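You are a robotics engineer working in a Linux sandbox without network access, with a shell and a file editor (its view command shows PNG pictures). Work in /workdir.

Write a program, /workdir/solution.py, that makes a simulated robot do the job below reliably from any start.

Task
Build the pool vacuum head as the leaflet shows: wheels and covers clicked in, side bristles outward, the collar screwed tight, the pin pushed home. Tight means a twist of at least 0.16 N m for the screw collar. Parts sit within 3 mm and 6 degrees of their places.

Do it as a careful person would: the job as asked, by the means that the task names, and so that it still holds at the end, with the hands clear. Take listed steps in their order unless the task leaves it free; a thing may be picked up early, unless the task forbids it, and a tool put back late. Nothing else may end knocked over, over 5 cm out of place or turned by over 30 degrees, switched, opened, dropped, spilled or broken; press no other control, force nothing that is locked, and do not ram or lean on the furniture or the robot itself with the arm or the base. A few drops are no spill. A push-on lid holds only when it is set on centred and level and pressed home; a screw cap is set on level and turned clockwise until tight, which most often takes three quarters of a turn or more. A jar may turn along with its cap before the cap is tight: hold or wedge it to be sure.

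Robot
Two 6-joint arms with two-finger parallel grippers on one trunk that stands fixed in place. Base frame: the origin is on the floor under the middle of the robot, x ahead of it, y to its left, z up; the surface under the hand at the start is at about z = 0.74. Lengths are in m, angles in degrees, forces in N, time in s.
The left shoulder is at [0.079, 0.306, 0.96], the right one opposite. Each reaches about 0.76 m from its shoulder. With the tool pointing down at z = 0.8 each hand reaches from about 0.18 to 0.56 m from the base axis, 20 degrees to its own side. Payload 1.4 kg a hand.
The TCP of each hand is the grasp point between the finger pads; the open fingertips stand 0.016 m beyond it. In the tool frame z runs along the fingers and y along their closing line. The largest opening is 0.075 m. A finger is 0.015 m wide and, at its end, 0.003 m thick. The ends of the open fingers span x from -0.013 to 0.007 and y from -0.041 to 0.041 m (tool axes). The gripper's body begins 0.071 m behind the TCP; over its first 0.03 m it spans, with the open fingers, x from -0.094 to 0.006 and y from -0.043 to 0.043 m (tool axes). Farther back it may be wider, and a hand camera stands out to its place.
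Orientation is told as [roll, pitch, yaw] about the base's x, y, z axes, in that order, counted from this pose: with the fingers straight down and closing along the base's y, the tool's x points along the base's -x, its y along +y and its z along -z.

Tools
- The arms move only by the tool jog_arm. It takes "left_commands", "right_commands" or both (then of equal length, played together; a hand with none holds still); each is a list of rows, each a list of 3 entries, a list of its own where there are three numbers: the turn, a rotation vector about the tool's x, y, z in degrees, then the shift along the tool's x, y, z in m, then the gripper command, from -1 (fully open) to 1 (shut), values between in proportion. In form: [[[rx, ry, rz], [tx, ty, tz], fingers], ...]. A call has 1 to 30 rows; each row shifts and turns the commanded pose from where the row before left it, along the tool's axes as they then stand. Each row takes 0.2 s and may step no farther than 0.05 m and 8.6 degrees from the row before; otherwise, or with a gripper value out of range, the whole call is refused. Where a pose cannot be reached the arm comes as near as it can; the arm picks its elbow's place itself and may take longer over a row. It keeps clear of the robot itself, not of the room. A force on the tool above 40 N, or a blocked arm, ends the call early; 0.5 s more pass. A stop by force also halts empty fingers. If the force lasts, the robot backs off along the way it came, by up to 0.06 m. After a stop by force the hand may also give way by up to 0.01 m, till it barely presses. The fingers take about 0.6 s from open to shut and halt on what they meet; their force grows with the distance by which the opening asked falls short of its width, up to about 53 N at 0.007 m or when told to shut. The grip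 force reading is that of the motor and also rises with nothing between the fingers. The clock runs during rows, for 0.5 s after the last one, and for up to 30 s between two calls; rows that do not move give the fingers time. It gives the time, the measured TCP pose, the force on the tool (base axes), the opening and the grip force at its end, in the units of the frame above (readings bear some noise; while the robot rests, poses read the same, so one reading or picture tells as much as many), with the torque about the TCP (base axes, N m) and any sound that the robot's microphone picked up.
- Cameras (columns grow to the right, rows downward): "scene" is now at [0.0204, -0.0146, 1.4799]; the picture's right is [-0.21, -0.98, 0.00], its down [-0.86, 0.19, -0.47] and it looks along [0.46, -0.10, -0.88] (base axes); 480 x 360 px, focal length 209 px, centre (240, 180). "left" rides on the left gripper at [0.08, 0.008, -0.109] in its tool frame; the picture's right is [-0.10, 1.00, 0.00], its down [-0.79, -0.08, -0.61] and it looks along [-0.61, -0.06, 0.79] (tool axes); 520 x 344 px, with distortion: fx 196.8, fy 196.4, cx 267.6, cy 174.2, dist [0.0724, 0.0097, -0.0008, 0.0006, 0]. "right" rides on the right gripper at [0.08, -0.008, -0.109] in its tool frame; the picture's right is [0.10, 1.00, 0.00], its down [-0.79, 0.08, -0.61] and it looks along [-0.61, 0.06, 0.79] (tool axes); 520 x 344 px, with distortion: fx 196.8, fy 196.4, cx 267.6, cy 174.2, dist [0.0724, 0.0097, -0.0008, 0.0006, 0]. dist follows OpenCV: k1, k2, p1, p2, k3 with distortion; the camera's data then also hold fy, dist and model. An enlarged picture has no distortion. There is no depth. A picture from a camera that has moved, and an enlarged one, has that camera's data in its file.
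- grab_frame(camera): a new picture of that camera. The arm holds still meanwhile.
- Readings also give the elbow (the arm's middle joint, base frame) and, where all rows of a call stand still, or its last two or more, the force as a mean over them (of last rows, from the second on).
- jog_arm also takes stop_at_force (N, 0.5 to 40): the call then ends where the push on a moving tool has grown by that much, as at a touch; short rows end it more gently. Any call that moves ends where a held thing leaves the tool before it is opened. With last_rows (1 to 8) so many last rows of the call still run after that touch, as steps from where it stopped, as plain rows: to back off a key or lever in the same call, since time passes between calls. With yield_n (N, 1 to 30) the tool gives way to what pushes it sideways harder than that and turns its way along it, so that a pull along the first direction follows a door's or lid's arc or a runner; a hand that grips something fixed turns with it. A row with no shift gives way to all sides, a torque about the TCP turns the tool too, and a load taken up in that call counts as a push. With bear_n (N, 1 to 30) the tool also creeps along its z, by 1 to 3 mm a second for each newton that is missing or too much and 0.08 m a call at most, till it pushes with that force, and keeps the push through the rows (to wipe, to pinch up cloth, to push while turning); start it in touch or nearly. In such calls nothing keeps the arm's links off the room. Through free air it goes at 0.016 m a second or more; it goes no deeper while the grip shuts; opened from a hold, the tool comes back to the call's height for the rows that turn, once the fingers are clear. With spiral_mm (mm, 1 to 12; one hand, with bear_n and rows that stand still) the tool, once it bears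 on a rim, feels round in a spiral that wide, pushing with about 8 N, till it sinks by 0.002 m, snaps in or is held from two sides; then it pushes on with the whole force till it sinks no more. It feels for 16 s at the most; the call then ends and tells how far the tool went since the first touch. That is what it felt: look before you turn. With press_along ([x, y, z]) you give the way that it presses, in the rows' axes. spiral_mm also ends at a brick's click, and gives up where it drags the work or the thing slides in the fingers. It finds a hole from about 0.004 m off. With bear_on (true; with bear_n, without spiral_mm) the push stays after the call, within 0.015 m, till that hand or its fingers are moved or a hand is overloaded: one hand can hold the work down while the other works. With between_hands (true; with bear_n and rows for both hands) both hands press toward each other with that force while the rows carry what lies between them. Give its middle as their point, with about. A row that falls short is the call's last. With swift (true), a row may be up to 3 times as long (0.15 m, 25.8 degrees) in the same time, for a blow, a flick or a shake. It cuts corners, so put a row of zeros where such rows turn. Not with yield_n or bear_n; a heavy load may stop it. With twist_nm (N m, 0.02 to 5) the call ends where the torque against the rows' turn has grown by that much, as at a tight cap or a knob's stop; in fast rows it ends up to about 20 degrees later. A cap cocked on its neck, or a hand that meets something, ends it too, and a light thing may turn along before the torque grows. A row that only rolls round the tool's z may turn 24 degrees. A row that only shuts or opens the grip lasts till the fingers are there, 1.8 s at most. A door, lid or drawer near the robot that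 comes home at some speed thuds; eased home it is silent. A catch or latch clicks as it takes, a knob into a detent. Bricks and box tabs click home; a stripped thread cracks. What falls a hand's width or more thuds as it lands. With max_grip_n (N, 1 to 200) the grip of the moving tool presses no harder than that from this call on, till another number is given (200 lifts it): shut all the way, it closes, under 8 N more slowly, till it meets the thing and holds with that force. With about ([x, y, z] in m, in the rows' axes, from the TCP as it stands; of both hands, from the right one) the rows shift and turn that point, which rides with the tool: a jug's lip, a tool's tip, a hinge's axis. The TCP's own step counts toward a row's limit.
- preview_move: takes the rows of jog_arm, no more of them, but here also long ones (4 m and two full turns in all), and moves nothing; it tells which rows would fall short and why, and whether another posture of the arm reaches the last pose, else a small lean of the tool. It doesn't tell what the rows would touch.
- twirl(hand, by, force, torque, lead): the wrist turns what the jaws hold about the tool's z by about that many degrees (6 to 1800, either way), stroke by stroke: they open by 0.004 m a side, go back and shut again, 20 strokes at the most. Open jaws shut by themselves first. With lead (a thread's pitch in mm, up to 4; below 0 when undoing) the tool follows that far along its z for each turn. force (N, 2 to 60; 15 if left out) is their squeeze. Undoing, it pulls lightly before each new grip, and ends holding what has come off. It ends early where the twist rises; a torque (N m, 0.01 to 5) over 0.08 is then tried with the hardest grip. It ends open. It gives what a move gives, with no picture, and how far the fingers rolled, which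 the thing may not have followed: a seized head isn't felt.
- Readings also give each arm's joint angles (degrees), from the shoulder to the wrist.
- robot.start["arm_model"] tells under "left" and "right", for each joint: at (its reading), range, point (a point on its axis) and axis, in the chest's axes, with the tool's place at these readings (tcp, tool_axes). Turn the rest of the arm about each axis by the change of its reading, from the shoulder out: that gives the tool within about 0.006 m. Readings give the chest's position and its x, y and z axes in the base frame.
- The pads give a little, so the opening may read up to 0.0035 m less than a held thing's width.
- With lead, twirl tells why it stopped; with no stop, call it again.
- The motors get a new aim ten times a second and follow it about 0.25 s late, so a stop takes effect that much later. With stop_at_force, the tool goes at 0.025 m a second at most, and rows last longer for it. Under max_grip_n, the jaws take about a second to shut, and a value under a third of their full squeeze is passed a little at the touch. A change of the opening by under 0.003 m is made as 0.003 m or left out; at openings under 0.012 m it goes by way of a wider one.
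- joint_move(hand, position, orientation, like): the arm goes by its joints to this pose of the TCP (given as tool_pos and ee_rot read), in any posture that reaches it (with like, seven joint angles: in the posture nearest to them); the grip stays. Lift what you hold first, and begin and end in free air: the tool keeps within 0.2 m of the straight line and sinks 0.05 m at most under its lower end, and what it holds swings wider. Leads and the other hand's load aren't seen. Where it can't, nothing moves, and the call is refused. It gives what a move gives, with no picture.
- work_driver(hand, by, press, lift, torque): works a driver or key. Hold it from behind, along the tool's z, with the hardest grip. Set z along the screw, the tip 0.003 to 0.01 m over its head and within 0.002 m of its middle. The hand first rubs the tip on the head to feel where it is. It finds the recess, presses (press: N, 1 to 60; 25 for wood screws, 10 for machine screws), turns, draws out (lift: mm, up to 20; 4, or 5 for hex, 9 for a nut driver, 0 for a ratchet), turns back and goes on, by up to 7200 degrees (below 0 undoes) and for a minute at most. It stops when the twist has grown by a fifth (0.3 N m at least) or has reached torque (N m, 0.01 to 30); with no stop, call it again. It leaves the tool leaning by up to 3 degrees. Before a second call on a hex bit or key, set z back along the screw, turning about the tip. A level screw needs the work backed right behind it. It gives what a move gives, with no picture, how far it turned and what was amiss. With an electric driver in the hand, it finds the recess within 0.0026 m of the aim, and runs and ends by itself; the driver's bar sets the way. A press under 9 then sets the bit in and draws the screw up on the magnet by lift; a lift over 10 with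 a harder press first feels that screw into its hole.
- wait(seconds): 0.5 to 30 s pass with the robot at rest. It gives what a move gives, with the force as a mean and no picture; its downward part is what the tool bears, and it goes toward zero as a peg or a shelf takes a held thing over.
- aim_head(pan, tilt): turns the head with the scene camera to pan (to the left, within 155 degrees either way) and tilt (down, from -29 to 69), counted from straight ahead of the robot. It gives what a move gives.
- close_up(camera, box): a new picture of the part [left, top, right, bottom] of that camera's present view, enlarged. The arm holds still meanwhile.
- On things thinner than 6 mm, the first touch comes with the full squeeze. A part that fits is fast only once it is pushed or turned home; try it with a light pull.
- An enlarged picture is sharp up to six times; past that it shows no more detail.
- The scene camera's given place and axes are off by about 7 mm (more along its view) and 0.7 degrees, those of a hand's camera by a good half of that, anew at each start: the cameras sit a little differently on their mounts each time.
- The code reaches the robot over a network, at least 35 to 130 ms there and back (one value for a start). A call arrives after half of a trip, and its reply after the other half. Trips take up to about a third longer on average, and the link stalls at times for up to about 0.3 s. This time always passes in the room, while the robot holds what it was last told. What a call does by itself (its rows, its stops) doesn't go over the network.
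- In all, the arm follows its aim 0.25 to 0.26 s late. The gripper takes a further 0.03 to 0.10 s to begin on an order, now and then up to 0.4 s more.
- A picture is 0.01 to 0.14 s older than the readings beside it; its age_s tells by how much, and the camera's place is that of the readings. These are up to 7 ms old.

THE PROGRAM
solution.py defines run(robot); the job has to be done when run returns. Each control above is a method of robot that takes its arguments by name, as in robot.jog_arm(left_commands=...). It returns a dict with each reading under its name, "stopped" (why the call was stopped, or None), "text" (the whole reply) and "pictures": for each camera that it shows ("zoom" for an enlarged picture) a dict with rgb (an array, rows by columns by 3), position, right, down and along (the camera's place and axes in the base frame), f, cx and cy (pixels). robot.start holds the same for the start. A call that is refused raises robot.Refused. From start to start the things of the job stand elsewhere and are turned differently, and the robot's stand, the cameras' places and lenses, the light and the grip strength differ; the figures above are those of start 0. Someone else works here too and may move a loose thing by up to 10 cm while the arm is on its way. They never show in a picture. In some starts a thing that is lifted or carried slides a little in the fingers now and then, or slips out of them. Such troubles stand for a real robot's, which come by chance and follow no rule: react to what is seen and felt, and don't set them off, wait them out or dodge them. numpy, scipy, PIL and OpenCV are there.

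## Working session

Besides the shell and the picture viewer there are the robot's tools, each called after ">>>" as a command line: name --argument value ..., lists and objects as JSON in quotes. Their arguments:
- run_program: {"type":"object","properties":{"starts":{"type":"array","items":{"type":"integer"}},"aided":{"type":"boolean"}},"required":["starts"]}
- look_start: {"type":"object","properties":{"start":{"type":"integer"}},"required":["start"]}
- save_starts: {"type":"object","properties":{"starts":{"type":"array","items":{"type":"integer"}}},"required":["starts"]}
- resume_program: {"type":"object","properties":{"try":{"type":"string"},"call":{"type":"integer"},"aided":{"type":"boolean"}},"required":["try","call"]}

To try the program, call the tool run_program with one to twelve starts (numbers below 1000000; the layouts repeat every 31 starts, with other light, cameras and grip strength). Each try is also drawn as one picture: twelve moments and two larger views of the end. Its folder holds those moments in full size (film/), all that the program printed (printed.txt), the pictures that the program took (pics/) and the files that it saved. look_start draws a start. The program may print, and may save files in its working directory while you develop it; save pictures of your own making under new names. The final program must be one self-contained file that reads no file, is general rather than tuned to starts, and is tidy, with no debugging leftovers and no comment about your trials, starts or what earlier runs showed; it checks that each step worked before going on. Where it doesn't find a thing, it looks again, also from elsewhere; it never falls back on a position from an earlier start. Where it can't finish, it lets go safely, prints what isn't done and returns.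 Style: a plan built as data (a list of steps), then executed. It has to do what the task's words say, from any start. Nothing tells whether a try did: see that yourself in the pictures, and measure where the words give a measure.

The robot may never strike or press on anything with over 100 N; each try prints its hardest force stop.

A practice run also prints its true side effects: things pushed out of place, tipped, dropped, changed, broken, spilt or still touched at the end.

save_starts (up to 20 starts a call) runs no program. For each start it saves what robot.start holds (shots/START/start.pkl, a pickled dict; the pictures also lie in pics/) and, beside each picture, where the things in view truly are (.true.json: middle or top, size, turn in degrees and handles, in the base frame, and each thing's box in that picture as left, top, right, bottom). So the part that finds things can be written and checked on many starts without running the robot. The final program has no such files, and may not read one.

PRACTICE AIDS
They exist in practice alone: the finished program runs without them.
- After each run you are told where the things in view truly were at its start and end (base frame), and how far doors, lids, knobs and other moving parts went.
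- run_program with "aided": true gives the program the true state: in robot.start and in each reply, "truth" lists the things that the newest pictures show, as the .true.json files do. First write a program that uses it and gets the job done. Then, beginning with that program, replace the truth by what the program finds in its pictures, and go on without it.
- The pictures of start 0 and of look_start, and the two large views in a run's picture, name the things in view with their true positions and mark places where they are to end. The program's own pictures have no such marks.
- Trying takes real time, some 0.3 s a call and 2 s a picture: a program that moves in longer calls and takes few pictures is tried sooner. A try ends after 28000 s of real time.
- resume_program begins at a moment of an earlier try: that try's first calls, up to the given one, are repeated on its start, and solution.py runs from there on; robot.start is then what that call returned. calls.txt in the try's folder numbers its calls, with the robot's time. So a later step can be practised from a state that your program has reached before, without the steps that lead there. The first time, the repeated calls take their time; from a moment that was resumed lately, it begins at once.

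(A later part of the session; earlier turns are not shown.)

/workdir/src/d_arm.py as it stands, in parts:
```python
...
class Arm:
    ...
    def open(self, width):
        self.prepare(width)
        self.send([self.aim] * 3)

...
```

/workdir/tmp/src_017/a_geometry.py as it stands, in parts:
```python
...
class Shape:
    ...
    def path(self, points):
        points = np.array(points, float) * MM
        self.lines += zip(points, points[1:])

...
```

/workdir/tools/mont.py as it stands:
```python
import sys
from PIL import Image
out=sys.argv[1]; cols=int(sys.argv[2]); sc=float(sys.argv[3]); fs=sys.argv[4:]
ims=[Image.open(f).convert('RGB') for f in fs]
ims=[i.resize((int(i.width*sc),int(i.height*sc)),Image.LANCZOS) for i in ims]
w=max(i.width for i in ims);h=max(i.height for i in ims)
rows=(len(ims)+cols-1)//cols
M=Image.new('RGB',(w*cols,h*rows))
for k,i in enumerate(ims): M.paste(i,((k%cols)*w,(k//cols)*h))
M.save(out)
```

```bash
cd /workdir && sed -n 300,560p src/g_job.py; cat src/h_steps.py
```

```text
        """Where a fitted part is in the deck's frame."""
        kind, bench, pic = part.kind, self.bench, self.sight_seat(12 * MM)
        T, others = bench.deck @ part.T, self.hand() + bench.assembly(part)
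        info = belief(0.4 + 3 * abs(np.array(kind.inward)), 3, bench.deck[:3, :3])
        starts = [shifted(T, -bench.deck[:3, :3] @ kind.inward * d * MM) for d in np.arange(0, kind.proud, 4)]
        guided = max((measure(kind.shape, start, [pic], info, others) for start in starts), key=lambda f: f[1])
        free = measure(kind.shape, guided[0], [pic], belief(6, 6), others)
        T, quality = free if free[1] > guided[1] + 0.12 else guided
        dev_fit('seated', kind.name, quality, T, pic, kind.shape, others, bench.deck @ part.T)  # DEV
        note('SEATED', kind.name, '%.2f %.2f' % (guided[1], free[1]), offset(part.T, inv(bench.deck) @ T) / np.repeat([MM, DEG], 3), offset(part.T, inv(bench.deck) @ free[0])[:3] / MM, self.arm.sounds)  # DEV
        if quality < 0.22:
            bench.fitted.remove(part)
            raise Lost(f'the {kind.name} is not in its seat')
        return inv(bench.deck) @ T

    def tamp(self, part, high):
        """Presses a part home with the fingertips, harder and harder till it clicks."""
        kind, bench, tip = part.kind, self.bench, np.array([7, 0, 16]) * MM
        top = [0, 0, kind.top(part.T) - part.T[2, 3] + max(3, high) * MM]
        holds = [Pinch(pose(top, rz(h * DEG) @ ry(-a * DEG) @ DOWN) @ pose(-tip), 12 * MM, 0, True)
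                 for h in (90, 270) for a in (5, 15, 25, 35)]
        arm, (tool,) = best_hold(self.arms, self.arm, [bench.deck @ pose(part.T[:3, 3])], holds, Relief(bench.obstacles()))
        tool = inv(bench.deck) @ tool
        self.reach_on_deck(arm, shifted(tool, UP * 4 * MM), 12 * MM)
        arm.trim(bench.deck @ shifted(tool, UP * 4 * MM), tip, 1.2 * MM)
        arm.line(bench.deck @ shifted(tool, -UP * 6 * MM), learn=False)
        with suppress(Halted):
            for force in (15, 24, 31, 38, 46)[:5 if kind.clicks else 2]:
                if not self.clicked():
                    arm.press(-UP * force, tip)
                    note('tamp', force, np.array(arm.reply[arm.side + '_wrist_force']), (apply(inv(bench.deck) @ arm.T, tip) - apply(tool, tip)) / MM)  # DEV
        arm.relax()
        arm.rise(0.04)

    def clicked(self):
        return any(arm.sounds.rfind('snap') > arm.sounds.rfind('pop') for arm in self.arms)

    def hush(self):
        for arm in self.arms:
            arm.sounds = ''


class Seating:
    """Brings the held part through its gates into its seat. Lengths are in mm, along the deck's axes.

    One big joint drives the part in, as that keeps its line best; others steer it beforehand. What the camera
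    tells is a little off, so it keeps odds on where the opening truly is, and betters them with every try."""
    OFFSETS = np.linspace(-5, 5, 51)

    def __init__(self, worker, seat, tool):
        self.worker, self.arm, self.kind, self.bench = worker, worker.arm, worker.kind, worker.bench
        self.inward = np.array(self.kind.inward, float)
        self.across = np.eye(3)[self.inward == 0]
        self.seated = pose(seat[:3, 3], (inv(self.bench.deck) @ tool @ inv(worker.hold.tool))[:3, :3])
        self.nose = self.inward @ self.seated[:3, :3] * self.kind.nose * MM
        self.joints = ([1, 3, 4] if self.inward[2] else [0, 1, 3]) + [5] * bool(self.kind.period)
        self.driver, self.farther = np.arange(6) == self.joints[0], self.kind.farther
        radii = np.hypot(*np.meshgrid(self.OFFSETS, self.OFFSETS))
        self.odds = np.exp(-0.5 * (radii / 0.7) ** 2) + 0.03 * np.exp(-0.5 * (radii / 2) ** 2)

    def ray(self):
        return unit((inv(self.worker.hold.tool) - self.arm.mount)[:3, 3]) @ (inv(self.arm.T) @ self.bench.deck)[:3, :3]

    def tip(self):
        return apply(inv(self.worker.hold.tool), self.nose)

    def way(self):
        return self.bench.deck[:3, :3] @ self.inward

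    def goal(self, before, aim=(0, 0)):
        away = np.dot(aim, self.across) + self.farther * self.ray() - before * self.inward
        return self.bench.deck @ shifted(self.seated, away * MM) @ self.worker.hold.tool

    def drive(self, distance, q):
        """The driver's turn that takes the nose inward by that distance."""
        return self.driver * distance * MM / (self.way() @ self.arm.chain.jacobian(q, self.tip())[:3, self.joints[0]])

    def standing(self):
        """How far the nose is before the seat, how far it is off to the sides, and the part's tilt."""
        part = inv(self.bench.deck) @ self.worker.held()
        miss = (apply(part, self.nose) - apply(self.seated, self.nose)) / MM - self.farther * self.ray()
        axis = (part @ inv(self.seated))[:3, :3] @ self.inward
        return -miss @ self.inward, self.across @ miss, norm(np.cross(axis, self.inward))

    def look(self, reach=0.0):
        self.worker.sight_seat(reach)
        note('standing', '%.1f' % self.standing()[0], self.standing()[1], rotvec((inv(self.bench.deck) @ self.worker.held() @ inv(self.seated))[:3, :3]) / DEG)  # DEV

    def next_gate(self):
        before, _, tilt = self.standing()
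        return next((gate for gate in self.kind.gates if before + 22 * tilt > gate[0] - 2.2), None)

    def chances(self, play, offsets):
        return ndtr((play - abs(self.OFFSETS - offsets)) / 0.3)

    def best_aim(self, gate):
        A, B = (self.chances(play, self.OFFSETS[:, None]) for play in gate[1:])
        return self.OFFSETS[list(np.unravel_index((A @ self.odds @ B).argmax(), A.shape))]

    def approach(self):
        """Sights the seat from over the whole assembly."""
        hover = self.goal(self.kind.gates[0][0] + 8)
        bottom = self.kind.bottom(hover @ inv(self.worker.hold.tool))
        self.worker.travel(shifted(hover, UP * max(0.01, self.bench.top() + 0.012 - bottom)))
        self.arm.resume()
        self.look(12 * MM)

    def set_out(self, gate):
        """Goes, with all joints, to where a stroke leads into the gate with the part level."""
        q = self.arm.calibration.joints(self.goal(gate[0]))
        self.arm.line(self.arm.calibration.pose(q - self.drive(8, q)))
        self.look(6 * MM)

    def line_up(self, gate, aim):
        room, leeway = (6.5, 2.5) if gate is self.kind.gates[0] else (4.5, 1.4)
        tolerance = np.where(self.driver, leeway, np.clip(0.35 * min(gate[1:]), 0.22, 0.8)) * MM
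        self.arm.trim(self.goal(gate[0], aim), self.tip(), tolerance, self.joints, self.drive(room, self.arm.q))

    def stroke(self, before):
        turns = self.arm.corrections(self.goal(before), self.tip(), self.joints)[0]
        with suppress(Halted):
            self.arm.follow(self.arm.q + turns * self.driver, 0.6 * DEG, self.driver, learn=False)

    def slide(self, before, aim=(0, 0)):
        with suppress(Halted):
            self.arm.line(self.goal(before, aim), 1.5 * DEG, learn=False)

    def insist(self):
        """A light push, under which a part that has landed on a lead-in slides on."""
        self.arm.press(self.way() * 3.5, self.tip(), self.way() * 3 * MM, 4)
        self.arm.relax(2)

    def try_gate(self, gate):
        before, _, tilt = self.standing()
        if before > gate[0] + 14 or tilt > 2.2 * DEG and gate is self.kind.gates[0]:
            self.set_out(gate)
        aim = self.best_aim(gate)
        self.line_up(gate, aim)
        if min(gate[1:]) < 1:
            self.look()
            self.line_up(gate, aim)
        self.stroke(gate[0] - 8)
        self.look()
        if self.next_gate() is gate:
            note('INSIST')  # DEV
            self.insist()
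            self.look()
        if self.next_gate() is gate:
            self.missed(gate, aim)
        note('GATE', gate[0], 'aim', aim, 'BLOCKED farther %.1f' % self.farther if self.next_gate() is gate else 'passed')  # DEV

    def missed(self, gate, aim):
        """Learns from a part that rests on the rim of a gate: how far off that is, and where the opening is not."""
        slope = self.ray() @ self.inward
        self.farther -= 0.5 * np.clip(self.standing()[0] - gate[0], -3, 3) * slope / (slope ** 2 + 0.05)
        for at in (aim, self.standing()[1]):
            self.odds *= 1 - 0.55 * np.outer(*map(self.chances, gate[1:], at))

    def push_home(self):
        kind, arm = self.kind, self.arm
        with suppress(Halted):
            if self.standing()[0] > kind.short + 4:
                self.slide(kind.short)
                self.look()  # DEV
            left = max(0, self.standing()[0] - kind.short)
            for force in kind.pushes:
                if not self.worker.clicked():
                    arm.press(self.way() * force, self.tip(), self.way() * left * MM)
                    note('press', force, np.array(arm.reply[arm.side + '_wrist_force']))  # DEV
                left = 0

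    def run(self):
        self.approach()
        self.set_out(self.kind.gates[0])
        for _ in range(4 + 3 * len(self.kind.gates)):
            gate = self.next_gate()
            if gate is None or self.worker.clicked():
                self.push_home()
                self.worker.check_grip()
                self.bench.fitted.append(Thing(self.kind, self.seated))
                return self.worker.let_go()
            self.try_gate(gate)
        raise Trouble(f'the {self.kind.name} does not go in')


class ForkSeating(Seating):
    """The fork has next to no play between the guides at its foot. So it goes down tilted, with its lower edge well
    inside them, is pushed aside till that edge meets its guide, and is then set upright."""

    def __init__(self, worker, seat, tool):
        super().__init__(worker, seat, tool)
        edge = pose(seat[:3, 3] - np.array([10.8, 0, 62]) * MM)
        self.upright, self.nose = self.seated, apply(inv(self.seated), edge[:3, 3])
        self.seated = edge @ pose([4 * MM, 0, 0], ry(-6 * DEG)) @ inv(edge) @ self.seated

    def next_gate(self):
        return next((gate for gate in self.kind.gates if self.standing()[0] > gate[0] - 3.6), None)

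    def try_gate(self, gate):
        if gate is self.kind.gates[0]:
            return super().try_gate(gate)
        self.slide(gate[0] + 4)
        self.look()
        self.slide(gate[0] - 5)
        self.look()  # DEV
        self.slide(gate[0] - 6, (-7, 0))
        self.look()  # DEV
        self.arm.press(self.bench.deck[:3, :3] @ [-2, 0, -4], self.tip(), self.way() * 3 * MM, 4)
        self.arm.relax(2)
        self.look()
        note('GATE', gate[0], 'aim', 0, 'BLOCKED' if self.next_gate() is gate else 'passed')  # DEV

    def push_home(self):
        self.seated = self.upright
        super().push_home()


class PinSeating(Seating):
    """The pin goes in level. No single joint takes it far along its line, so that only brings its tip to the hole."""

    def next_gate(self):
        return self.kind.gates[0] if self.standing()[0] > 25.5 else None

    def try_gate(self, gate):
        aim = self.best_aim(gate)
        self.line_up(gate, aim)
        self.look()
        self.line_up(gate, aim)
        self.stroke(gate[0] - 2)
        self.look()  # DEV
        self.slide(19)
        self.look()
        note('GATE', gate[0], 'aim', aim, 'BLOCKED' if self.next_gate() else 'passed')  # DEV
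        if self.next_gate():
            self.missed(gate, aim)
            self.set_out(gate)

    def push_home(self):
        """Held lightly, the pin follows its holes and does not jam."""
        for squeeze in (6, 12, 20):
            if self.standing()[0] > self.kind.short + 3:
                self.arm.shut(squeeze)
                self.slide(self.kind.short - 1)
                self.look()
                note('light', squeeze, self.arm.reply[self.arm.side + '_grasp_force'])  # DEV


SEATINGS = {FORK: ForkSeating, PIN: PinSeating}


# ---------------------------------------------------------------- the steps

class Job(Worker):
    def get_ready(self):
        if self.bench.deck is None:
            self.clear_view()
        self.survey()
        note('missing', [k.name for k in self.unseen()])  # DEV
        for arm in self.arms[::-1]:
            if len(arm.calibration.views) < 5:
                self.calibrate(arm)
        self.sweep()

    def free_seat(self, kind):
        """Of the seats that are still empty, the one farthest from the parts."""
        bench = self.bench
        middle = np.mean([t.T for t in bench.loose if t.kind is kind] or [bench.deck], 0)
        seats = [S for S in kind.seats if not any(t.kind is kind and apart(t.T, S) < 0.01 for t in bench.fitted)]
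        return max(seats, key=lambda S: apart(bench.deck @ S, middle))

    def fetch(self, kind, seat):
        """Takes one of the loose parts of that kind, and gives its route."""
        for _ in range(4):
            route, things = Route(self.bench, self.arms, kind, seat), [t for t in self.bench.loose if t.kind is kind]
            if not things:
                raise Lost(f'no {kind.name} is in sight')
            thing = route.choose(things)
            if np.isfinite(route.pick(thing)[0]):
                self.take(route, thing)
                return route
            self.make_room(route, thing)
        raise Trouble(f'the {kind.name} is out of reach')

    def bring(self, kind):
        """Brings one part of that kind to a seat, if need be by way of the table."""
        if self.hold and self.kind is not kind:
            self.put_down()
        seat, afresh = self.free_seat(kind), bool(self.hold)
        route = Route(self.bench, self.arms, kind, seat) if self.hold else self.fetch(kind, seat)
        for _ in range(6):
            tool, at_seat = route.place(self.arm, self.hold, afresh)
            note('place', at_seat, tool[:3, 3] * 1e3, 'q', self.arm.calibration.joints(tool) / DEG)  # DEV
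            if at_seat:
                self.hush()
                return SEATINGS.get(kind, Seating)(self, seat, tool).run()
            self.set_down(tool)
            self.take(route, self.bench.loose[-1])
            afresh = False
        raise Trouble(f'the {kind.name} could not be brought to its seat')

    def mount(self, kind, count):
        """Sees to it that so many parts of that kind are home, going by the last one's click or else by its looks."""
        bench = self.bench
        if sum(t.kind is kind for t in bench.fitted) < count:
            self.bring(kind)
        part = bench.fitted[-1]
        for _ in range(3):
            if kind.clicks and self.clicked():
                return
            T = self.sight_fitted(part)
            miss, inward = offset(part.T, T), np.array(kind.inward)
            high, aside = -miss[:3] @ inward / MM, norm(np.cross(miss[:3], inward)) / MM
            askew = aside > 1.8 or norm(np.cross(miss[3:], inward)) > 5 * DEG
            if askew and kind is not PIN or high > (kind.gates[-1][0] - 2.2 if len(kind.pushes) > 1 else kind.proud):
                bench.fitted.remove(part)
                bench.loose.append(Thing(kind, bench.deck @ T, askew=True))
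                raise Trouble(f'the {kind.name} is not in its seat')
            if high < kind.proud and not kind.clicks:
                return
            self.tamp(part, high)
        raise Trouble(f'the {kind.name} does not go home')

    def squeeze_pin(self):
        """Squeezes the pin home, with one finger on its head and one behind the post that stops it."""
        bench = self.bench
        grip = pinches((55, -12.5, 42), 61, [0], [39])[0].tool
        arm = min(self.arms, key=lambda a: reach_cost(a, (bench.deck @ grip)[None], [0 * UP])[0] + (a is not self.arm))
        self.reach_on_deck(arm, grip, WIDEST, 0.04)
        note('squeeze at', offset(grip, inv(bench.deck) @ arm.T) / np.repeat([MM, DEG], 3), np.array(arm.reply[arm.side + '_wrist_force']))  # DEV
        arm.line(bench.deck @ shifted(grip, [0, 7 * MM, 0]), 1.5 * DEG, learn=False)
        for force in (8, 30):
            arm.shut(force)
            note('squeeze', force, 'w %.1f' % (arm.opening * 1e3), arm.reply[arm.side + '_grasp_force'])  # DEV
        home = 51.5 * MM < arm.opening < 55 * MM
        arm.open(WIDEST)
        arm.rise(0.04)
        if not home:
            raise Trouble('the pin does not go home')

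    def screw_collar(self):
        """Turns the collar clockwise, stroke by stroke, till it is down and resists."""
        bench, collar = self.bench, self.bench.fitted[-1]
        poses = [bench.deck @ pose(collar.T[:3, 3] + UP * 4 * MM, rz(a * DEG)) for a in range(120, -121, -10)]
        arm, tools = best_hold(self.arms, self.arm, poses, COLLAR.pinches, Relief(bench.obstacles(collar)), (11, 9, 7))
        tools, width = inv(bench.deck) @ tools, COLLAR.pinches[0].width + 12 * MM
        self.reach_on_deck(arm, tools[0], width)
        for _ in range(30):
            arm.trim(bench.deck @ tools[0], FINGERTIPS, 1.5 * MM)
            arm.shut(COLLAR.squeeze)
            q0, d0 = arm.T, bench.deck  # DEV
            gripped, tight = abs(arm.opening - COLLAR.pinches[0].width) < 3 * MM, False
            path = [arm.calibration.joints(bench.deck @ shifted(T, -UP * 3 * MM)) for T in tools]
            try:
                arm.follow(path[1:], 2.5 * DEG, learn=False, twist_nm=0.35)
            except Halted:
                tight = gripped and any(arm.resists(np.sign(path[-1] - path[0])[5]) for _ in range(3))
            note('stroke', _, tight, 'w %.1f' % (arm.opening * 1e3), offset(q0, arm.T) / np.repeat([MM, DEG], 3), np.round(arm.reply[arm.side + '_moment'], 2).tolist(), np.array(arm.reply[arm.side + '_wrist_force']))  # DEV
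            arm.relax(2)
            arm.open(width)
            reached = np.argmin([angle((inv(bench.deck @ T) @ arm.T)[:3, :3]) for T in tools])
            arm.follow([arm.calibration.joints(bench.deck @ T) for T in tools[max(0, reached - 1)::-1]])
            high = (self.sight_fitted(collar) - collar.T)[2, 3]
            note('deck moved', offset(d0, bench.deck) / np.repeat([MM, DEG], 3))  # DEV
            if tight and high < 2 * MM:
                return arm.rise(0.04)
        raise Trouble('the collar does not get tight')

    def recover(self, trouble):
        """Gets the hand clear after a step has failed, and finds again what is lost."""
        lost = isinstance(trouble, Lost)
        if self.arm:
            try:
                self.check_grip()
            except Lost:
                lost = True
            if not self.hold:
                self.arm.open(max(self.arm.opening, 0.03))
            self.arm.rise(max(0.01, min(0.06, TABLE + 0.16 - self.arm.T[2, 3])))
        if lost and self.bench.deck is not None:
            self.survey()
            self.sweep()

    def attempt(self, action, *arguments):
        """Does a step, in several tries if need be; gives what is amiss if none succeeds."""
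        trouble = None
        for _ in range(5):
            try:
                if trouble:
                    self.recover(trouble)
                return action(self, *arguments)
            except (Trouble, self.robot.Refused) as error:
                trouble = error
                note('TROUBLE', repr(error))  # DEV
        return trouble

    def give_up(self):
        """Sets down what the hand holds, and takes the hands clear."""
        with suppress(Trouble, self.robot.Refused):
            self.recover(None)
            if self.hold:
                self.put_down()
            self.park()


def plan():
    steps = [('find the parts and calibrate the arms', Job.get_ready)]
    for kind in PARTS:
        count = len(kind.seats)
        steps += [(f'fit the {kind.name}' + f' no. {n}' * (count > 1), Job.mount, kind, n) for n in range(1, count + 1)]
        steps += [('screw the collar tight', Job.screw_collar)] * (kind is COLLAR)
    return steps + [('push the pin home', Job.squeeze_pin), ('take the hands clear', Job.park)]


def run(robot):
    job, steps = Job(robot), plan()
    for i, (name, *step) in enumerate(steps):
        trouble = job.attempt(*step)
        if trouble:
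            job.give_up()
            print(f'Could not {name}: {trouble}.')
            print('Not done:', '; '.join(step[0] for step in steps[i:-1]))
            return
    print('The vacuum head is built.')
```

```bash
cd /workdir && cat dev/hooks.py dev/x20.py; cat tools/lg.sh tools/ov.sh tools/ed.py
```

```text
import pickle, time, traceback, os
np.set_printoptions(precision=1, suppress=True, linewidth=220)
DEV = dict(moves=[], fits=[], decks=[], t=0, n=0, keys=set(), log=None, calls=0)
def note(*a):
    if DEV['log'] is None: DEV['log'] = open('log.txt', 'w')
    print('%4d %5.0f' % (DEV['calls'], DEV['t']), *a, file=DEV['log'], flush=True)
def dev_reply(arm, r):
    DEV['t'] = r['time']
    new = set(r) - DEV['keys']; DEV['keys'] |= set(r)
    if new and len(new) < 6: note('KEYS', {k: str(r[k])[:150] for k in new})
    if r.get('stopped'): note('STOPPED', r['stopped'], '|', r['text'][:300].replace('\n', ' '))
def dev_move(arm, path, way, peak):
    DEV['moves'].append(dict(t=DEV['t'], side=arm.side, q0=path[0], goal=path[-1], q=arm.q, aim=peak, way=way, load=arm.load))
def dev_kick(arm, turns, start): DEV.setdefault('kicks', []).append(dict(t=DEV['t'], side=arm.side, turns=turns, got=arm.q - start, q=start, st=arm.friction.sticking.copy(), load=arm.load))
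def dev_pic(pic): return dict(jpg=cv2.imencode('.jpg', pic.rgb, [1, 95])[1], f=pic.f, c=pic.centre, cam=pic.T, d=pic.distance)
def dev_deck(bench, pics, hand, reach):
    w = DEV['w']; K = {id(k.shape): k.name for k in PARTS}
    DEV['decks'].append(dict(n=DEV['n'] + 1, t=DEV['t'], pics=[dev_pic(p) for p in pics], tool=hand[0][1], w=w.arm.opening, held=[(K[id(s)], T) for s, T in hand[1:]], reach=reach, deck=bench.deck, side=w.arm.side,
                             fitted=[(t.kind.name, t.T) for t in bench.fitted], q=w.arm.q, strain=w.arm.strain, mount=w.arm.mount, load=w.arm.load))
def dev_fit(stage, name, q, T, pic=None, shape=None, others=(), extra=None):
    if pic is None: return
    DEV['n'] += 1; os.makedirs('ov', exist_ok=True); im = pic.rgb.copy()
    for p in visible(shape, T, pic, others, 6)[1]: cv2.circle(im, tuple(np.round(p * 16).astype(int)), 8, (255, 0, 0), -1, cv2.LINE_AA, 4)
    cv2.putText(im, '%d %s %s %s' % (DEV['n'], stage, name, np.round(q, 2).tolist()), (3, 14), 0, .5, (0, 255, 0), 1)
    cv2.imwrite('ov/%03d_%s_%s.jpg' % (DEV['n'], stage, name), im[..., ::-1])
    if stage != 'deck': note('   fit', DEV['n'], stage, name, np.round(q, 2).tolist(), T[:3, 3] * 1e3)
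    if stage in ('inspect', 'held', 'seated'):
        DEV['fits'].append(dict(n=DEV['n'], stage=stage, name=name, q=q, T=T, jpg=cv2.imencode('.jpg', pic.rgb, [1, 93])[1], f=pic.f, c=pic.centre, cam=pic.T, tool=others[0][1], w=DEV['w'].arm.opening, deck=DEV['w'].bench.deck, extra=extra))
class Counting:
    def __init__(s, robot): s.r = robot; s.start = robot.start; s.Refused = robot.Refused
    def __getattr__(s, k):
        def f(**kw):
            DEV['calls'] += 1
            return getattr(s.r, k)(**kw)
        return f
def dev_state(w, name, step):
    S = dict(calls=DEV['calls'], step=step, arms=[{k: getattr(a, k) for k in ('aim', 'q', 'mount', 'fingers', 'load', 'opening', 'strain')} | dict(cal=a.calibration.values, views=a.calibration.views, fr=(a.friction.terms, a.friction.spread)) for a in w.arms],
             arm=w.arm and w.arm.side, deck=w.bench.deck, middle=w.bench.middle, loose=[(t.kind.name, t.T) for t in w.bench.loose], fitted=[(t.kind.name, t.T) for t in w.bench.fitted],
             start={k: v for k, v in DEV['start'].items() if k not in ('pictures', 'text', 'truth')} | dict(pictures={k: dict(v, rgb=v['rgb'].shape) for k, v in DEV['start']['pictures'].items()}))
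    os.makedirs('state', exist_ok=True); pickle.dump(S, open('state/%s.pkl' % name, 'wb')); note('STATE', name)
def dev_restore(robot, S):
    now = robot.start; st = S['start']; robot.start = DEV['start'] = dict(st, pictures={k: dict(v, rgb=np.zeros(v['rgb'], np.uint8)) for k, v in st['pictures'].items()})
    w = DEV['w'] = Job(robot); K = {k.name: k for k in PARTS + [TRAY, STAND]}
    for a, s in zip(w.arms, S['arms']):
        for k in ('aim', 'q', 'mount', 'fingers', 'load', 'opening', 'strain'): setattr(a, k, s[k])
        a.calibration.use(s['cal']); a.calibration.views = s['views']; a.friction.terms, a.friction.spread = s['fr']
        if a.side == S['arm']: w.arm = a
    b = w.bench; b.deck, b.middle = S['deck'], S['middle']; b.loose = [Thing(K[n], T) for n, T in S['loose']]; b.fitted = [Thing(K[n], T) for n, T in S['fitted']]
    DEV['calls'] = S['calls']; w.step = S['step']
    return w
def dev_save():
    pickle.dump(dict(moves=DEV['moves'], fits=DEV['fits'], decks=DEV['decks'], kicks=DEV.get('kicks')), open('data.pkl', 'wb'))
def dev_claim(tag):
    for k in range(99):
        try: os.close(os.open('/tmp/claim_%s_%d' % (tag, k), os.O_CREAT | os.O_EXCL)); return k
        except FileExistsError: pass
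def dev_run(robot, only=range(99), state=None, go_on=False):
    robot = Counting(robot); DEV['start'] = robot.start; t0 = time.time(); failed = []
    w = DEV['w'] = dev_restore(robot, state) if state else Job(robot)
    try:
        for i, (name, *step) in enumerate(plan()):
            if state and i <= state['step'] or i not in only or {18: 17, 20: 19}.get(i) in failed: continue
            note('STEP', i, name, 'real %.0f cpu %.0f' % (time.time() - t0, time.process_time()))
            trouble = w.attempt(*step)
            if trouble:
                print('FAILED', name, repr(trouble)); failed += [i] + [20] * (i == 19); w.give_up()
                if not go_on or i == 0: break
            dev_state(w, '%02d' % i, i); dev_save()
    except Exception as e:
        note(traceback.format_exc()); print(repr(e))
    dev_save()
class ForkTrials:
    def __init__(s, w, seat, tool): s.a = w, seat, tool
    def run(s):
        for trial in range(6):
            self = (Seating, ForkSeating)[trial % 2](*s.a); note('TRIAL fork', trial); d0 = self.bench.deck; out = []
            self.approach(); self.set_out(self.kind.gates[0])
            for _ in range(7):
                gate = self.next_gate()
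                if gate is None:
                    self.push_home(); self.arm.relax(); self.look(); break
                self.try_gate(gate); out.append(int(gate[0]))
            note('RESULT fork', type(self).__name__, out, '%.1f' % self.standing()[0], self.standing()[1], 'deck', offset(d0, self.bench.deck)[[0, 1, 5]] / [MM, MM, DEG])
            self.arm.rise(0.05)
        Seating(*s.a).run()
class PinTrials(PinSeating):
    def run(self):
        gate = self.kind.gates[0]; odds = self.odds.copy()
        for trial in range(6):
            note('TRIAL pin', trial); out = []; self.odds, self.farther = odds.copy(), 0
            self.approach(); d0 = self.bench.deck; self.set_out(gate)
            for _ in range(4):
                if not self.next_gate():
                    out.append(self.standing()[0]); self.push_home(); out.append(self.standing()[0]); break
                self.try_gate(gate)
            note('RESULT pin', _, np.array(out), 'deck', offset(d0, self.bench.deck)[[0, 1, 5]] / [MM, MM, DEG])
            self.arm.line(shifted(self.arm.T, self.way() * (self.standing()[0] - 40) * MM), 2 * DEG, learn=False); self.arm.shut(50); self.look()
        super().run()
SEATINGS.update({FORK: ForkTrials, PIN: PinTrials})
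_obst = Bench.obstacles
def obst(self, without=None):
    return _obst(self, without) + [(k.shape, self.deck @ k.seats[0]) for k in (SWIVEL, COLLAR) if len(self.fitted) > 3 and self.fitted[0].kind is WEIGHT]
Bench.obstacles = obst
def run(robot):
    dev_run(robot, [0, 5, 6, 7, 8, 19, 20, 21, 22], go_on=True)
#!/bin/bash
# lg.sh run from to [pattern to drop]
awk -v a=$2 -v b=$3 '$2>=a && $2<=b' runs/$1/log.txt | grep -vE "${4:- fit }" | sed -E 's/ +/ /g; s/\[ /[/g; s/\. /.0 /g' | cut -c1-150
#!/bin/bash
# ov.sh run t0 t1 stage-pattern sed-selection [cols] [scale]
python tools/mont.py tmp/m.png ${6:-3} ${7:-1} $(awk -v a=$2 -v b=$3 '$2>=a && $2<=b' runs/$1/log.txt | grep -E "fit [0-9]+ ($4)" | awk -v r=$1 '{printf "runs/%s/ov/%03d_%s_%s.jpg\n",r,$4,$5,$6}' | sed -n "$5")
def sub(f,a,b,n=1):
    s=open(f).read(); assert s.count(a)>=1,(f,a); assert n==0 or s.count(a)==n,(f,a,s.count(a)); open(f,'w').write(s.replace(a,b))
def between(f,a,b,new):
    s=open(f).read(); i=s.index(a); j=s.index(b,i+1) if b else len(s); open(f,'w').write(s[:i]+new+s[j:])
A,B,C,D,E,F,G,H=['/workdir/src/'+n+'.py' for n in 'a_geometry b_models c_vision d_arm e_bench f_plan g_job h_steps'.split()]
```

```bash
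cd /workdir && tools/lg.sh 020_start69 330 520 'standing|trim' | cut -c1-220 | head -90
```

```text
 192 335 fit 58 held weight 0.59 [375.3 67.5 821.7]
 192 335 held 0.59 [0.1 0.1 3.0 -0.1 -2.6 0.0 ] w 29.6
 195 338 fit 60 held weight 0.52 [378.7 65.2 779.9]
 195 338 held 0.52 [-0.1 -0.1 1.0 0.4 -3.5 -0.1] w 29.6
 198 340 fit 62 held weight 0.54 [377.8 66.8 778.7]
 203 347 fit 64 held weight 0.55 [373.8 71.7 769.2]
 203 347 held 0.55 [0.7 0.0 -1.0 0.4 1.2 0.2] w 29.6
 203 347 INSIST
 206 350 fit 66 held weight 0.54 [374.0 71.8 769.5]
 206 350 GATE 5 aim [0.0 0.] BLOCKED farther -0.4
 210 355 fit 68 held weight 0.57 [373.7 70.2 765.3]
 210 355 GATE 5 aim [0.0 0.] passed
 211 357 press 6 [-2.0 1.7 6.5]
 216 362 fit 70 seated weight 0.65 [374.4 68.8 763.4]
 216 362 SEATED weight 0.65 0.66 [-0.3 0.0 -1.4 -0.2 -0.5 0.4] [-0.4 -0.2 -1.8] 
 216 362 STATE 07
 216 362 STEP 8 fit the weight no.0 4 real 579 cpu 45
 221 370 fit 71 inspect weight [1.7, 0.55] [647.8 253.7 748.0 ]
 221 370 take weight left 13.7 at [647.8 253.7 748.0 ] w 0.0536 q [-5.6 71.7 50.7 30.3 46.4 -50.9]
 223 372 fit 72 inspect weight [1.51, 0.46] [647.9 254.2 747.9]
 225 375 fit 73 inspect weight [1.61, 0.46] [647.4 257.5 748.7]
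 228 381 grip 54.0 53.6 45.5
 230 383 fit 74 held weight 0.62 [650.6 251.4 776.4]
 230 383 held 0.62 [-3.0 -0.2 5.0 0.7 5.8 -0.7] w 54.0
 230 383 TROUBLE Trouble('there is no place within reach for it')
 231 386 TROUBLE Trouble('there is no place within reach for it')
 232 386 HEARD thud
 232 388 KEYS {'heard': 'thud', 'stopped in row 8 (left hand)': 'the held thing left the tool; the commanded pose is now the measured one'}
 232 388 STOPPED stopped in row 8 (left hand): the held thing left the tool; the commanded pose is now the measured one | time: 388.5 left_tool_pos: [
 233 389 TROUBLE Halted('stopped in row 8 (left hand): the held thing left the tool; the commanded pose is now the measured one')
 234 391 KEYS {'left hand out of reach, approached as far as the arm can': "row 1 (row 1: the arm can't take that pose from this posture; short by 0.0
 235 391 TROUBLE Halted('left hand out of reach, approached as far as the arm can')
 237 394 TROUBLE Lost('no weight is in sight')
 241 405 STATE 08
 241 405 STEP 19 fit the fork real 631 cpu 47
 246 414 fit 75 inspect fork [1.45, 0.5] [547.7 -193.5 800.3]
 246 414 take fork right 0.9 at [547.7 -193.5 800.3] w 0.028 q [11.9 47.8 68.3 44.5 79.8 -23.5]
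 248 417 fit 76 inspect fork [1.37, 0.52] [546.7 -194.5 802.2]
 250 420 fit 77 inspect fork [1.1, 0.48] [547.6 -193.9 802.0 ]
 253 425 grip 27.0 28.0 49.9
 255 427 fit 78 held fork 0.42 [549.0 -193.3 828.2]
 255 427 held 0.42 [-0.0 -0.1 0.3 -0.0 0.2 0.1] w 27.0
 255 427 place True [462.3 -10.3 859.5] q [35.9 44.2 70.5 42.2 85.3 -5.9]
 255 427 TRIAL fork 0
 259 432 fit 80 held fork 0.47 [464.5 -7.7 881.3]
 262 434 fit 82 held fork 0.49 [464.6 -8.7 869.0 ]
 265 438 fit 84 held fork 0.48 [465.6 -7.9 869.3]
 270 444 fit 86 held fork 0.51 [463.5 -9.1 855.9]
 270 444 GATE 44 aim [0.0 0.] passed
 273 447 fit 88 held fork 0.48 [464.5 -8.9 840.9]
 278 453 fit 90 held fork 0.48 [465.9 -8.2 839.2]
 292 471 fit 92 held fork 0.49 [464.6 -8.5 827.8]
 292 471 GATE 15.6 aim [0.0 0.] passed
 294 474 fit 94 held fork 0.47 [464.7 -8.5 818.0 ]
 295 476 press 6 [-3.8 -2.8 7.8]
 297 477 fit 96 held fork 0.47 [465.0 -9.2 817.7]
 297 477 RESULT fork Seating [44, 15] -0.5 [-0.4 -0.5] deck [0.6 -0.9 -0.1]
 298 480 TRIAL fork 1
 303 485 fit 98 held fork 0.44 [462.1 -9.7 880.8]
 306 488 fit 100 held fork 0.46 [463.7 -7.8 870.9]
 311 494 fit 102 held fork 0.45 [463.4 -7.5 871.1]
 317 502 fit 104 held fork 0.48 [462.0 -8.9 862.6]
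 317 502 INSIST
 320 505 fit 106 held fork 0.49 [462.4 -8.4 863.2]
 320 505 GATE 44 aim [0.0 0.] BLOCKED farther -0.2
```

```bash
cd /workdir && cat > dev/q1.py <<'E'
import glob,re,os
for d in sorted(glob.glob('runs/0*')):
    f=d+'/log.txt'
    if not os.path.exists(f): continue
    n=0;kind=None;out=[];tg=0;seq=[]
    for l in open(f):
        p=l.split()
        if len(p)<3: continue
        if p[2]=='take': kind=p[3]
        if p[2]=='grip': n+=1;tg=float(p[1]);seq.append(kind[:2] if kind else '?')
        if 'STOPPED' in l and 'left the tool' in l or 'slipped out' in l: out.append((n,kind,float(p[1])-tg,p[1]))
    if n: print(d[5:],n,''.join(s[1] if s[0]=='w' else s[0].upper() for s in seq),out)
E
python dev/q1.py; ls runs | wc -l; du -sh runs
```

```text
010_start33 2 he []
012_start31 3 hhh []
012_start33 1 h []
012_start40 10 hheeCCCBBB []
012_start49 2 hh []
013_start31 2 hh []
013_start33 2 hh []
013_start34 1 h []
013_start35 2 hh []
013_start40 1 h []
013_start49 1 h []
014_start31 8 hhhhhhhh []
014_start33 7 hhhhhhh []
014_start34 22 hhhhhheeeeeeeeCCCCBBBB [(7, 'weight', 9.0, '676'), (12, 'weight', 6.0, '1024')]
014_start35 3 hhh []
014_start40 18 hhhhhhheeeeeCCCCCC []
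014_start49 26 hhhhheeeeeCCCCCBBBBBBBBBBB []
017_start31 14 eeeeeeRSCFPPPP [(4, 'weight', 5.0, '424')]
017_start32 9 eeeeeRSCF []
017_start33 10 eeeeRSCFPP []
017_start35 11 eeeeeRSCFPP [(8, 'collar', 12.0, '741')]
017_start37 12 eeeeRSCFPPPP []
017_start38 15 hheeeeCCCCCCBBB []
017_start40 17 hheeeeeeCCCCCBBBB []
017_start42 17 hheeeeeeCCCCCCBBB [(4, 'weight', 2.0, '470')]
017_start44 13 eeeeeRSCFPPPP []
017_start49 17 hheeeeeCCCCCCCCBB [(6, 'weight', 3.0, '576')]
019_start63 12 eeeeeeeRSCFP []
019_start66 9 eeeeRSCFF []
019_start70 11 eeeeeRSCFPP []
019_start78 10 eeeeRSCFFP []
019_start81 10 eeeeeRSCFF []
020_start63 7 eeeeFBP []
020_start66 8 eeeeeeFP []
020_start69 6 eeeeFP [(4, 'weight', 7.0, '388')]
020_start70 7 eeeeeFP []
020_start71 9 eeeeeeFPP []
020_start78 6 eeeeFP []
81
5.5G	runs
```

```bash
cd /workdir && ls runs/020_start69 runs/020_start69/film; cat runs/020_start69/printed.txt | tail -30; ls runs/020_start69/pics | wc -l
```

```text
runs/020_start69:
calls.txt
data.pkl
film
film.png
log.txt
ov
pics
printed.txt
solution.py
state

runs/020_start69/film:
00_0s.png
01_42s.png
02_87s.png
03_145s.png
04_212s.png
05_295s.png
06_372s.png
07_511s.png
08_699s.png
09_862s.png
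10_1008s.png
11_1147s.png
FAILED fit the weight no. 4 Lost('no weight is in sight')
580
```

```bash
cd /workdir && cat > dev/q2.py <<'E'
import glob,re,os,numpy as np
for d in sorted(glob.glob('runs/01[4-9]*')+glob.glob('runs/02*')):
    f=d+'/log.txt'
    if not os.path.exists(f): continue
    n=0;kind=None;out=[];tg=0;first=True
    for l in open(f):
        p=l.split()
        if len(p)<3: continue
        if p[2]=='take': kind=p[3]
        if p[2]=='grip': n+=1;tg=float(p[1]);k=0
        if p[2]=='held' and '[' in l:
            v=np.array([float(x) for x in re.findall(r'-?\d+\.?\d*',l[l.index('['):l.index(']')])]);k+=1
            if float(p[1])-tg<20 and (abs(v[:3]).max()>3.5 or abs(v[3:]).max()>6.5): out.append('%s%d+%d(%.0f,%.0f,%.0f°)'%(kind[:2],n,float(p[1])-tg,v[0],v[2],v[4]))
        if 'STOPPED' in l and 'left the tool' in l: out.append('DROP%s%d+%d'%(kind[:2],n,float(p[1])-tg))
    if n: print(d[5:],n,' '.join(out))
E
python dev/q2.py; tools/lg.sh 017_start35 720 760 'standing|trim'
```

```text
014_start31 8 
014_start33 7 
014_start34 22 DROPwe7+9 DROPwe12+6 br21+12(-0,-1,-9°)
014_start35 3 
014_start40 18 
014_start49 26 br18+3(-0,-2,-8°) br19+2(1,-2,-8°) br20+3(0,-2,-8°) br21+3(1,-2,-8°) br22+2(1,-2,-8°) br23+2(0,-2,-8°) br24+2(1,-2,-8°) br25+2(0,-2,-8°) br26+2(0,-2,-8°)
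017_start31 14 DROPwe4+5 pi12+16(-7,6,-24°)
017_start32 9 
017_start33 10 
017_start35 11 we4+9(1,6,-3°) DROPco8+12
017_start37 12 ri5+10(1,4,0°)
017_start38 15 br13+3(0,-0,-10°)
017_start40 17 br16+13(1,-1,-9°)
017_start42 17 DROPwe4+2
017_start44 13 
017_start49 17 DROPwe6+3
019_start63 12 we1+3(-0,-4,-6°) we1+19(1,2,7°)
019_start66 9 
019_start70 11 
019_start78 10 
019_start81 10 
020_start63 7 
020_start66 8 
020_start69 6 we4+2(-3,5,6°) DROPwe4+7
020_start70 7 
020_start71 9 
020_start78 6 
 423 729 grip 53.6 55.0 27.8
 425 731 fit 116 held collar 0.51 [632.8 -285.6 774.8]
 425 731 held 0.51 [1.1 -0.2 1.7 -0.2 0.3 -0.0 ] w 53.6
 425 731 place True [441.5 -42.8 813.2] q [25.6 47.3 78.3 48.6 76.3 85.1]
 427 741 KEYS {'stopped in row 16 (right hand)': 'the held thing left the tool; the commanded pose is now the measured one'}
 427 741 STOPPED stopped in row 16 (right hand): the held thing left the tool; the commanded pose is now the measured one | time: 740.6 left_tool_pos:
 428 741 TROUBLE Halted('stopped in row 16 (right hand): the held thing left the tool; the commanded pose is now the measured one')
```

```bash
cd /workdir && P='standing|trim|fit [0-9]+ (held|glimpse)|KEYS|STOPPED|GATE|INSIST|press'; for a in "014_start34 665 760" "014_start34 1015 1100" "017_start31 415 500" "017_start42 465 560" "017_start49 570 660"; do echo "== $a"; tools/lg.sh $a "$P" | head -16; done
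```

```text
== 014_start34 665 760
 401 667 grip 29.4 29.6 53.9
 403 669 held 0.58 [-1.3 -0.1 0.7 -0.2 -0.3 -0.4] w 29.4
 403 669 place True [339.2 -25.3 780.7] q [50.9 57.2 65.2 59.6 87.7 -37.3]
 406 677 TROUBLE Halted('stopped in row 16 (left hand): the held thing left the tool; the commanded pose is now the measured one')
 424 707 sweep [0.5 -0.1 0.7] []
 424 707 choose [3.6 0.9 inf 0.2] False
 430 723 fit 148 inspect weight [1.79, 0.43] [331.5 265.9 749.2]
 430 723 take weight left 0.2 at [331.5 265.9 749.2] w 0.0296 q [14.0 32.8 116.3 35.6 91.4 -24.4]
 432 726 fit 149 inspect weight [1.88, 0.52] [331.0 266.2 749.8]
 434 728 fit 150 inspect weight [1.72, 0.49] [331.6 266.6 748.6]
 439 737 grip 29.4 29.6 53.3
 441 739 held 0.60 [-1.2 -0.1 -0.1 0.4 1.9 0.3] w 29.4
 441 739 place True [338.9 -26.3 780.1] q [51.8 57.8 64.5 59.9 90.0 -36.3]
 448 750 align [0.1 0.6 0.1]
== 014_start34 1015 1100
 635 1018 grip 29.2 29.6 54.0
 637 1020 held 0.52 [-0.8 -0.1 0.7 0.1 -0.7 0.1] w 29.2
 637 1020 place True [410.5 133.8 784.4] q [24.2 39.7 97.1 39.2 72.6 -62.8]
 639 1025 TROUBLE Halted('stopped in row 16 (left hand): the held thing left the tool; the commanded pose is now the measured one')
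 653 1037 choose [9.1] True
 658 1054 fit 219 inspect weight [2.04, 0.54] [473.6 206.7 748.1]
 658 1054 take weight left 8.8 at [473.6 206.7 748.1] w 0.0536 q [14.4 51.3 80.6 41.6 91.1 2.8]
 660 1057 fit 220 inspect weight [1.87, 0.47] [474.3 207.2 748.4]
 662 1059 fit 221 inspect weight [1.88, 0.53] [474.3 206.8 748.2]
 663 1061 grip 53.6 53.6 53.3
 665 1064 held 0.53 [-1.3 0.0 0.7 0.5 2.7 0.4] w 53.6
 665 1064 place False [239.9 191.8 764.4] q [33.2 15.3 144.0 17.7 80.8 -54.4]
 669 1075 held 0.43 [0.4 0.0 0.5 -0.2 -3.2 -0.1] w 53.6
 673 1083 choose [1.5] True
 679 1094 fit 224 inspect weight [2.14, 0.6] [242.7 187.5 749.7]
 679 1094 take weight left 2.5 at [242.7 187.5 749.7] w 0.0296 q [22.9 39.5 112.8 50.2 83.1 23.7]
== 017_start31 415 500
 232 419 grip 29.6 29.6 53.1
 234 421 held 0.66 [-0.1 -0.9 0.1 0.3 0.2 0.3] w 29.6
 234 421 place True [384.9 -58.2 781.6] q [50.6 56.2 66.0 46.1 83.2 -39.7]
 236 425 TROUBLE Halted('stopped in row 10 (left hand): the held thing left the tool; the commanded pose is now the measured one')
 250 437 choose [0.2] False
 254 464 fit 69 inspect weight [1.92, 0.44] [464.1 228.7 747.7]
 254 464 take weight left 0.2 at [464.1 228.7 747.7] w 0.0296 q [10.8 42.1 98.3 25.8 90.4 5.1]
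 256 467 fit 70 inspect weight [1.93, 0.48] [464.3 228.8 746.9]
 258 469 fit 71 inspect weight [1.88, 0.46] [464.8 228.8 746.9]
 259 471 grip 29.6 29.6 53.5
 261 473 held 0.66 [0.8 -1.0 -2.0 0.5 2.2 1.0 ] w 29.6
 261 473 place True [385.1 -58.3 778.5] q [50.1 55.4 68.4 43.4 81.6 -39.8]
 265 480 held 0.57 [0.6 0.3 -1.1 -0.5 0.4 -0.2] w 29.6
== 017_start42 465 560
 254 465 fit 77 inspect weight [1.62, 0.57] [541.5 414.3 748.2]
 256 468 grip 29.5 29.6 50.2
 258 471 TROUBLE Halted('stopped in row 7 (left hand): the held thing left the tool; the commanded pose is now the measured one')
 271 481 choose [2.0 inf 0.9] False
 275 505 fit 78 inspect weight [1.73, 0.5] [541.1 414.5 749.2]
 275 505 take weight left 0.9 at [541.1 414.5 749.2] w 0.0296 q [-11.8 63.3 57.4 52.1 105.8 49.9]
 277 508 fit 79 inspect weight [1.77, 0.55] [541.9 415.3 748.2]
 279 510 fit 80 inspect weight [1.55, 0.56] [541.5 415.0 747.9]
 281 513 grip 29.5 29.6 50.2
 283 515 held 0.66 [-1.0 -0.0 0.2 0.1 1.7 -0.1] w 29.5
 283 515 place True [408.8 -43.0 780.2] q [40.0 54.9 69.9 45.6 73.5 -47.9]
 291 528 held 0.48 [0.7 0.0 -0.1 -0.0 -1.7 -0.0 ] w 29.5
 304 544 fit 91 seated weight 0.73 [409.3 -46.6 763.5]
 304 544 SEATED weight 0.73 0.74 [-0.3 0.1 -0.5 -0.1 -0.7 -0.4] [-0.4 0.6 0.0 ] 
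 304 544 STATE 06
 304 544 STEP 7 fit the weight no.0 3 real 993 cpu 75
== 017_start49 570 660
 339 573 grip 29.5 29.6 47.1
 341 576 TROUBLE Halted('stopped in row 7 (left hand): the held thing left the tool; the commanded pose is now the measured one')
 354 587 choose [2.] False
 358 612 fit 104 inspect weight [1.59, 0.49] [628.8 342.5 747.5]
 358 612 take weight left 1.9 at [628.8 342.5 747.5] w 0.0296 q [-3.7 71.3 41.3 46.0 93.3 0.5]
 360 616 fit 105 inspect weight [1.43, 0.45] [629.7 341.0 748.3]
 362 618 fit 106 inspect weight [1.4, 0.47] [629.3 340.5 747.9]
 365 624 grip 29.3 29.6 46.8
 367 626 held 0.55 [0.4 0.0 -0.3 0.6 2.2 0.5] w 29.3
 367 626 place True [415.5 117.6 783.0 ] q [25.0 34.8 105.4 28.7 70.2 -69.9]
```

```bash
cd /workdir && cat dev/p5.py; cd dev; python p5.py | head -120
```

```text
import re,glob,numpy as np
np.set_printoptions(precision=1,suppress=True,linewidth=230)
for f in sorted(glob.glob('../runs/020*/log.txt')):
    on=False; S=[]; B={44:[],15:[]}; P={44:[],15:[]}; tr=0
    for l in open(f):
        if 'STEP 19' in l: on=True
        if 'STEP 20' in l: on=False
        if not on: continue
        if 'TRIAL' in l: tr=int(l.split()[-1])
        if 'RESULT' in l: tr=6
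        if 'standing' in l: S.append([float(x) for x in re.findall(r'-?\d+\.\d*',l.split('standing')[1])])
        if 'GATE' in l:
            g=int(float(l.split()[3]))
            if g==44 or tr%2==0: (B if 'BLOCKED' in l else P)[g].append(S[-1])
    print(f[8:19])
    for g,i in((44,2),(15,1)):
        for n,X in(('block',B),('pass ',P)): print('  ',g,n,' '.join('%.1f(%.1f)'%(s[i],s[5]) for s in sorted(X[g],key=lambda s:s[i])))
020_start63
   44 block -1.3(-0.4) -0.8(-0.6) -0.8(0.0) -0.4(-0.4) -0.3(-0.4) -0.3(-0.2) 0.1(-0.0) 0.4(0.2) 0.5(-0.1) 0.9(-0.2) 1.4(-0.3)
   44 pass  -0.8(0.4) -0.8(-0.1) -0.7(-0.5) -0.3(-0.1) -0.0(-0.2) 0.3(-0.2)
   15 block 0.8(-0.5)
   15 pass  -0.4(-0.2) -0.2(-0.4) 0.1(-0.3)
020_start66
   44 block -0.4(0.3) 0.1(-0.3)
   44 pass  -0.8(0.4) -0.1(0.1) -0.0(0.1) 0.1(-0.0) 0.2(0.0) 0.2(0.2) 0.4(0.2)
   15 block -1.2(0.1) -0.4(0.0) 0.4(0.1) 0.7(0.1) 1.6(0.0)
   15 pass  -0.4(0.2) -0.3(0.2) -0.2(0.2) 0.0(0.1)
020_start69
   44 block -0.4(-0.0)
   44 pass  -0.6(-0.1) -0.1(0.0) -0.1(0.3) -0.0(-0.1) 0.1(0.0) 0.1(0.2) 0.3(0.1)
   15 block 0.6(-0.2)
   15 pass  -0.5(0.0) -0.3(0.1) -0.3(-0.1) -0.3(0.0)
020_start70
   44 block -0.8(-0.1) -0.2(0.2)
   44 pass  -0.7(0.0) -0.6(0.2) -0.5(-0.3) -0.4(-0.0) -0.3(-0.4) -0.1(-0.1) 0.1(0.2)
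   15 block 0.5(-0.1) 0.8(0.1) 1.0(-0.2)
   15 pass  -0.7(-0.4) -0.3(-0.6) -0.3(-0.1) -0.1(0.0)
020_start71
   44 block -1.0(0.1) -0.9(0.3) -0.4(0.3) -0.3(0.3) -0.2(0.5) -0.0(0.3) -0.0(0.2) -0.0(0.4) 2.3(-0.3)
   44 pass  -0.2(-0.1) -0.1(0.4) 0.0(0.3) -0.0(0.2) -0.0(0.5) 0.2(-0.1) 0.5(0.5)
   15 block -0.4(0.4) 1.0(0.0) 1.5(-0.0)
   15 pass  -0.2(-0.1) 0.2(0.2) 0.5(0.4) 0.5(-0.1)
020_start78
   44 block -0.1(-0.3) 0.2(-0.0)
   44 pass  -0.7(-0.2) -0.3(0.3) 0.0(0.1) 0.0(0.1) 0.4(0.2) 0.4(-0.2) 0.5(0.1)
   15 block -1.3(0.2) -1.2(-0.2) -0.6(-0.3) -0.5(0.3) -0.4(0.4) 0.1(0.1) 0.3(0.2) 0.5(-0.2) 0.5(-0.2) 0.6(-0.6) 1.0(-0.0) 1.9(0.1) 1.9(0.1) 1.9(-0.1) 3.0(-0.0)
   15 pass  0.7(0.2) 1.5(0.1)
```

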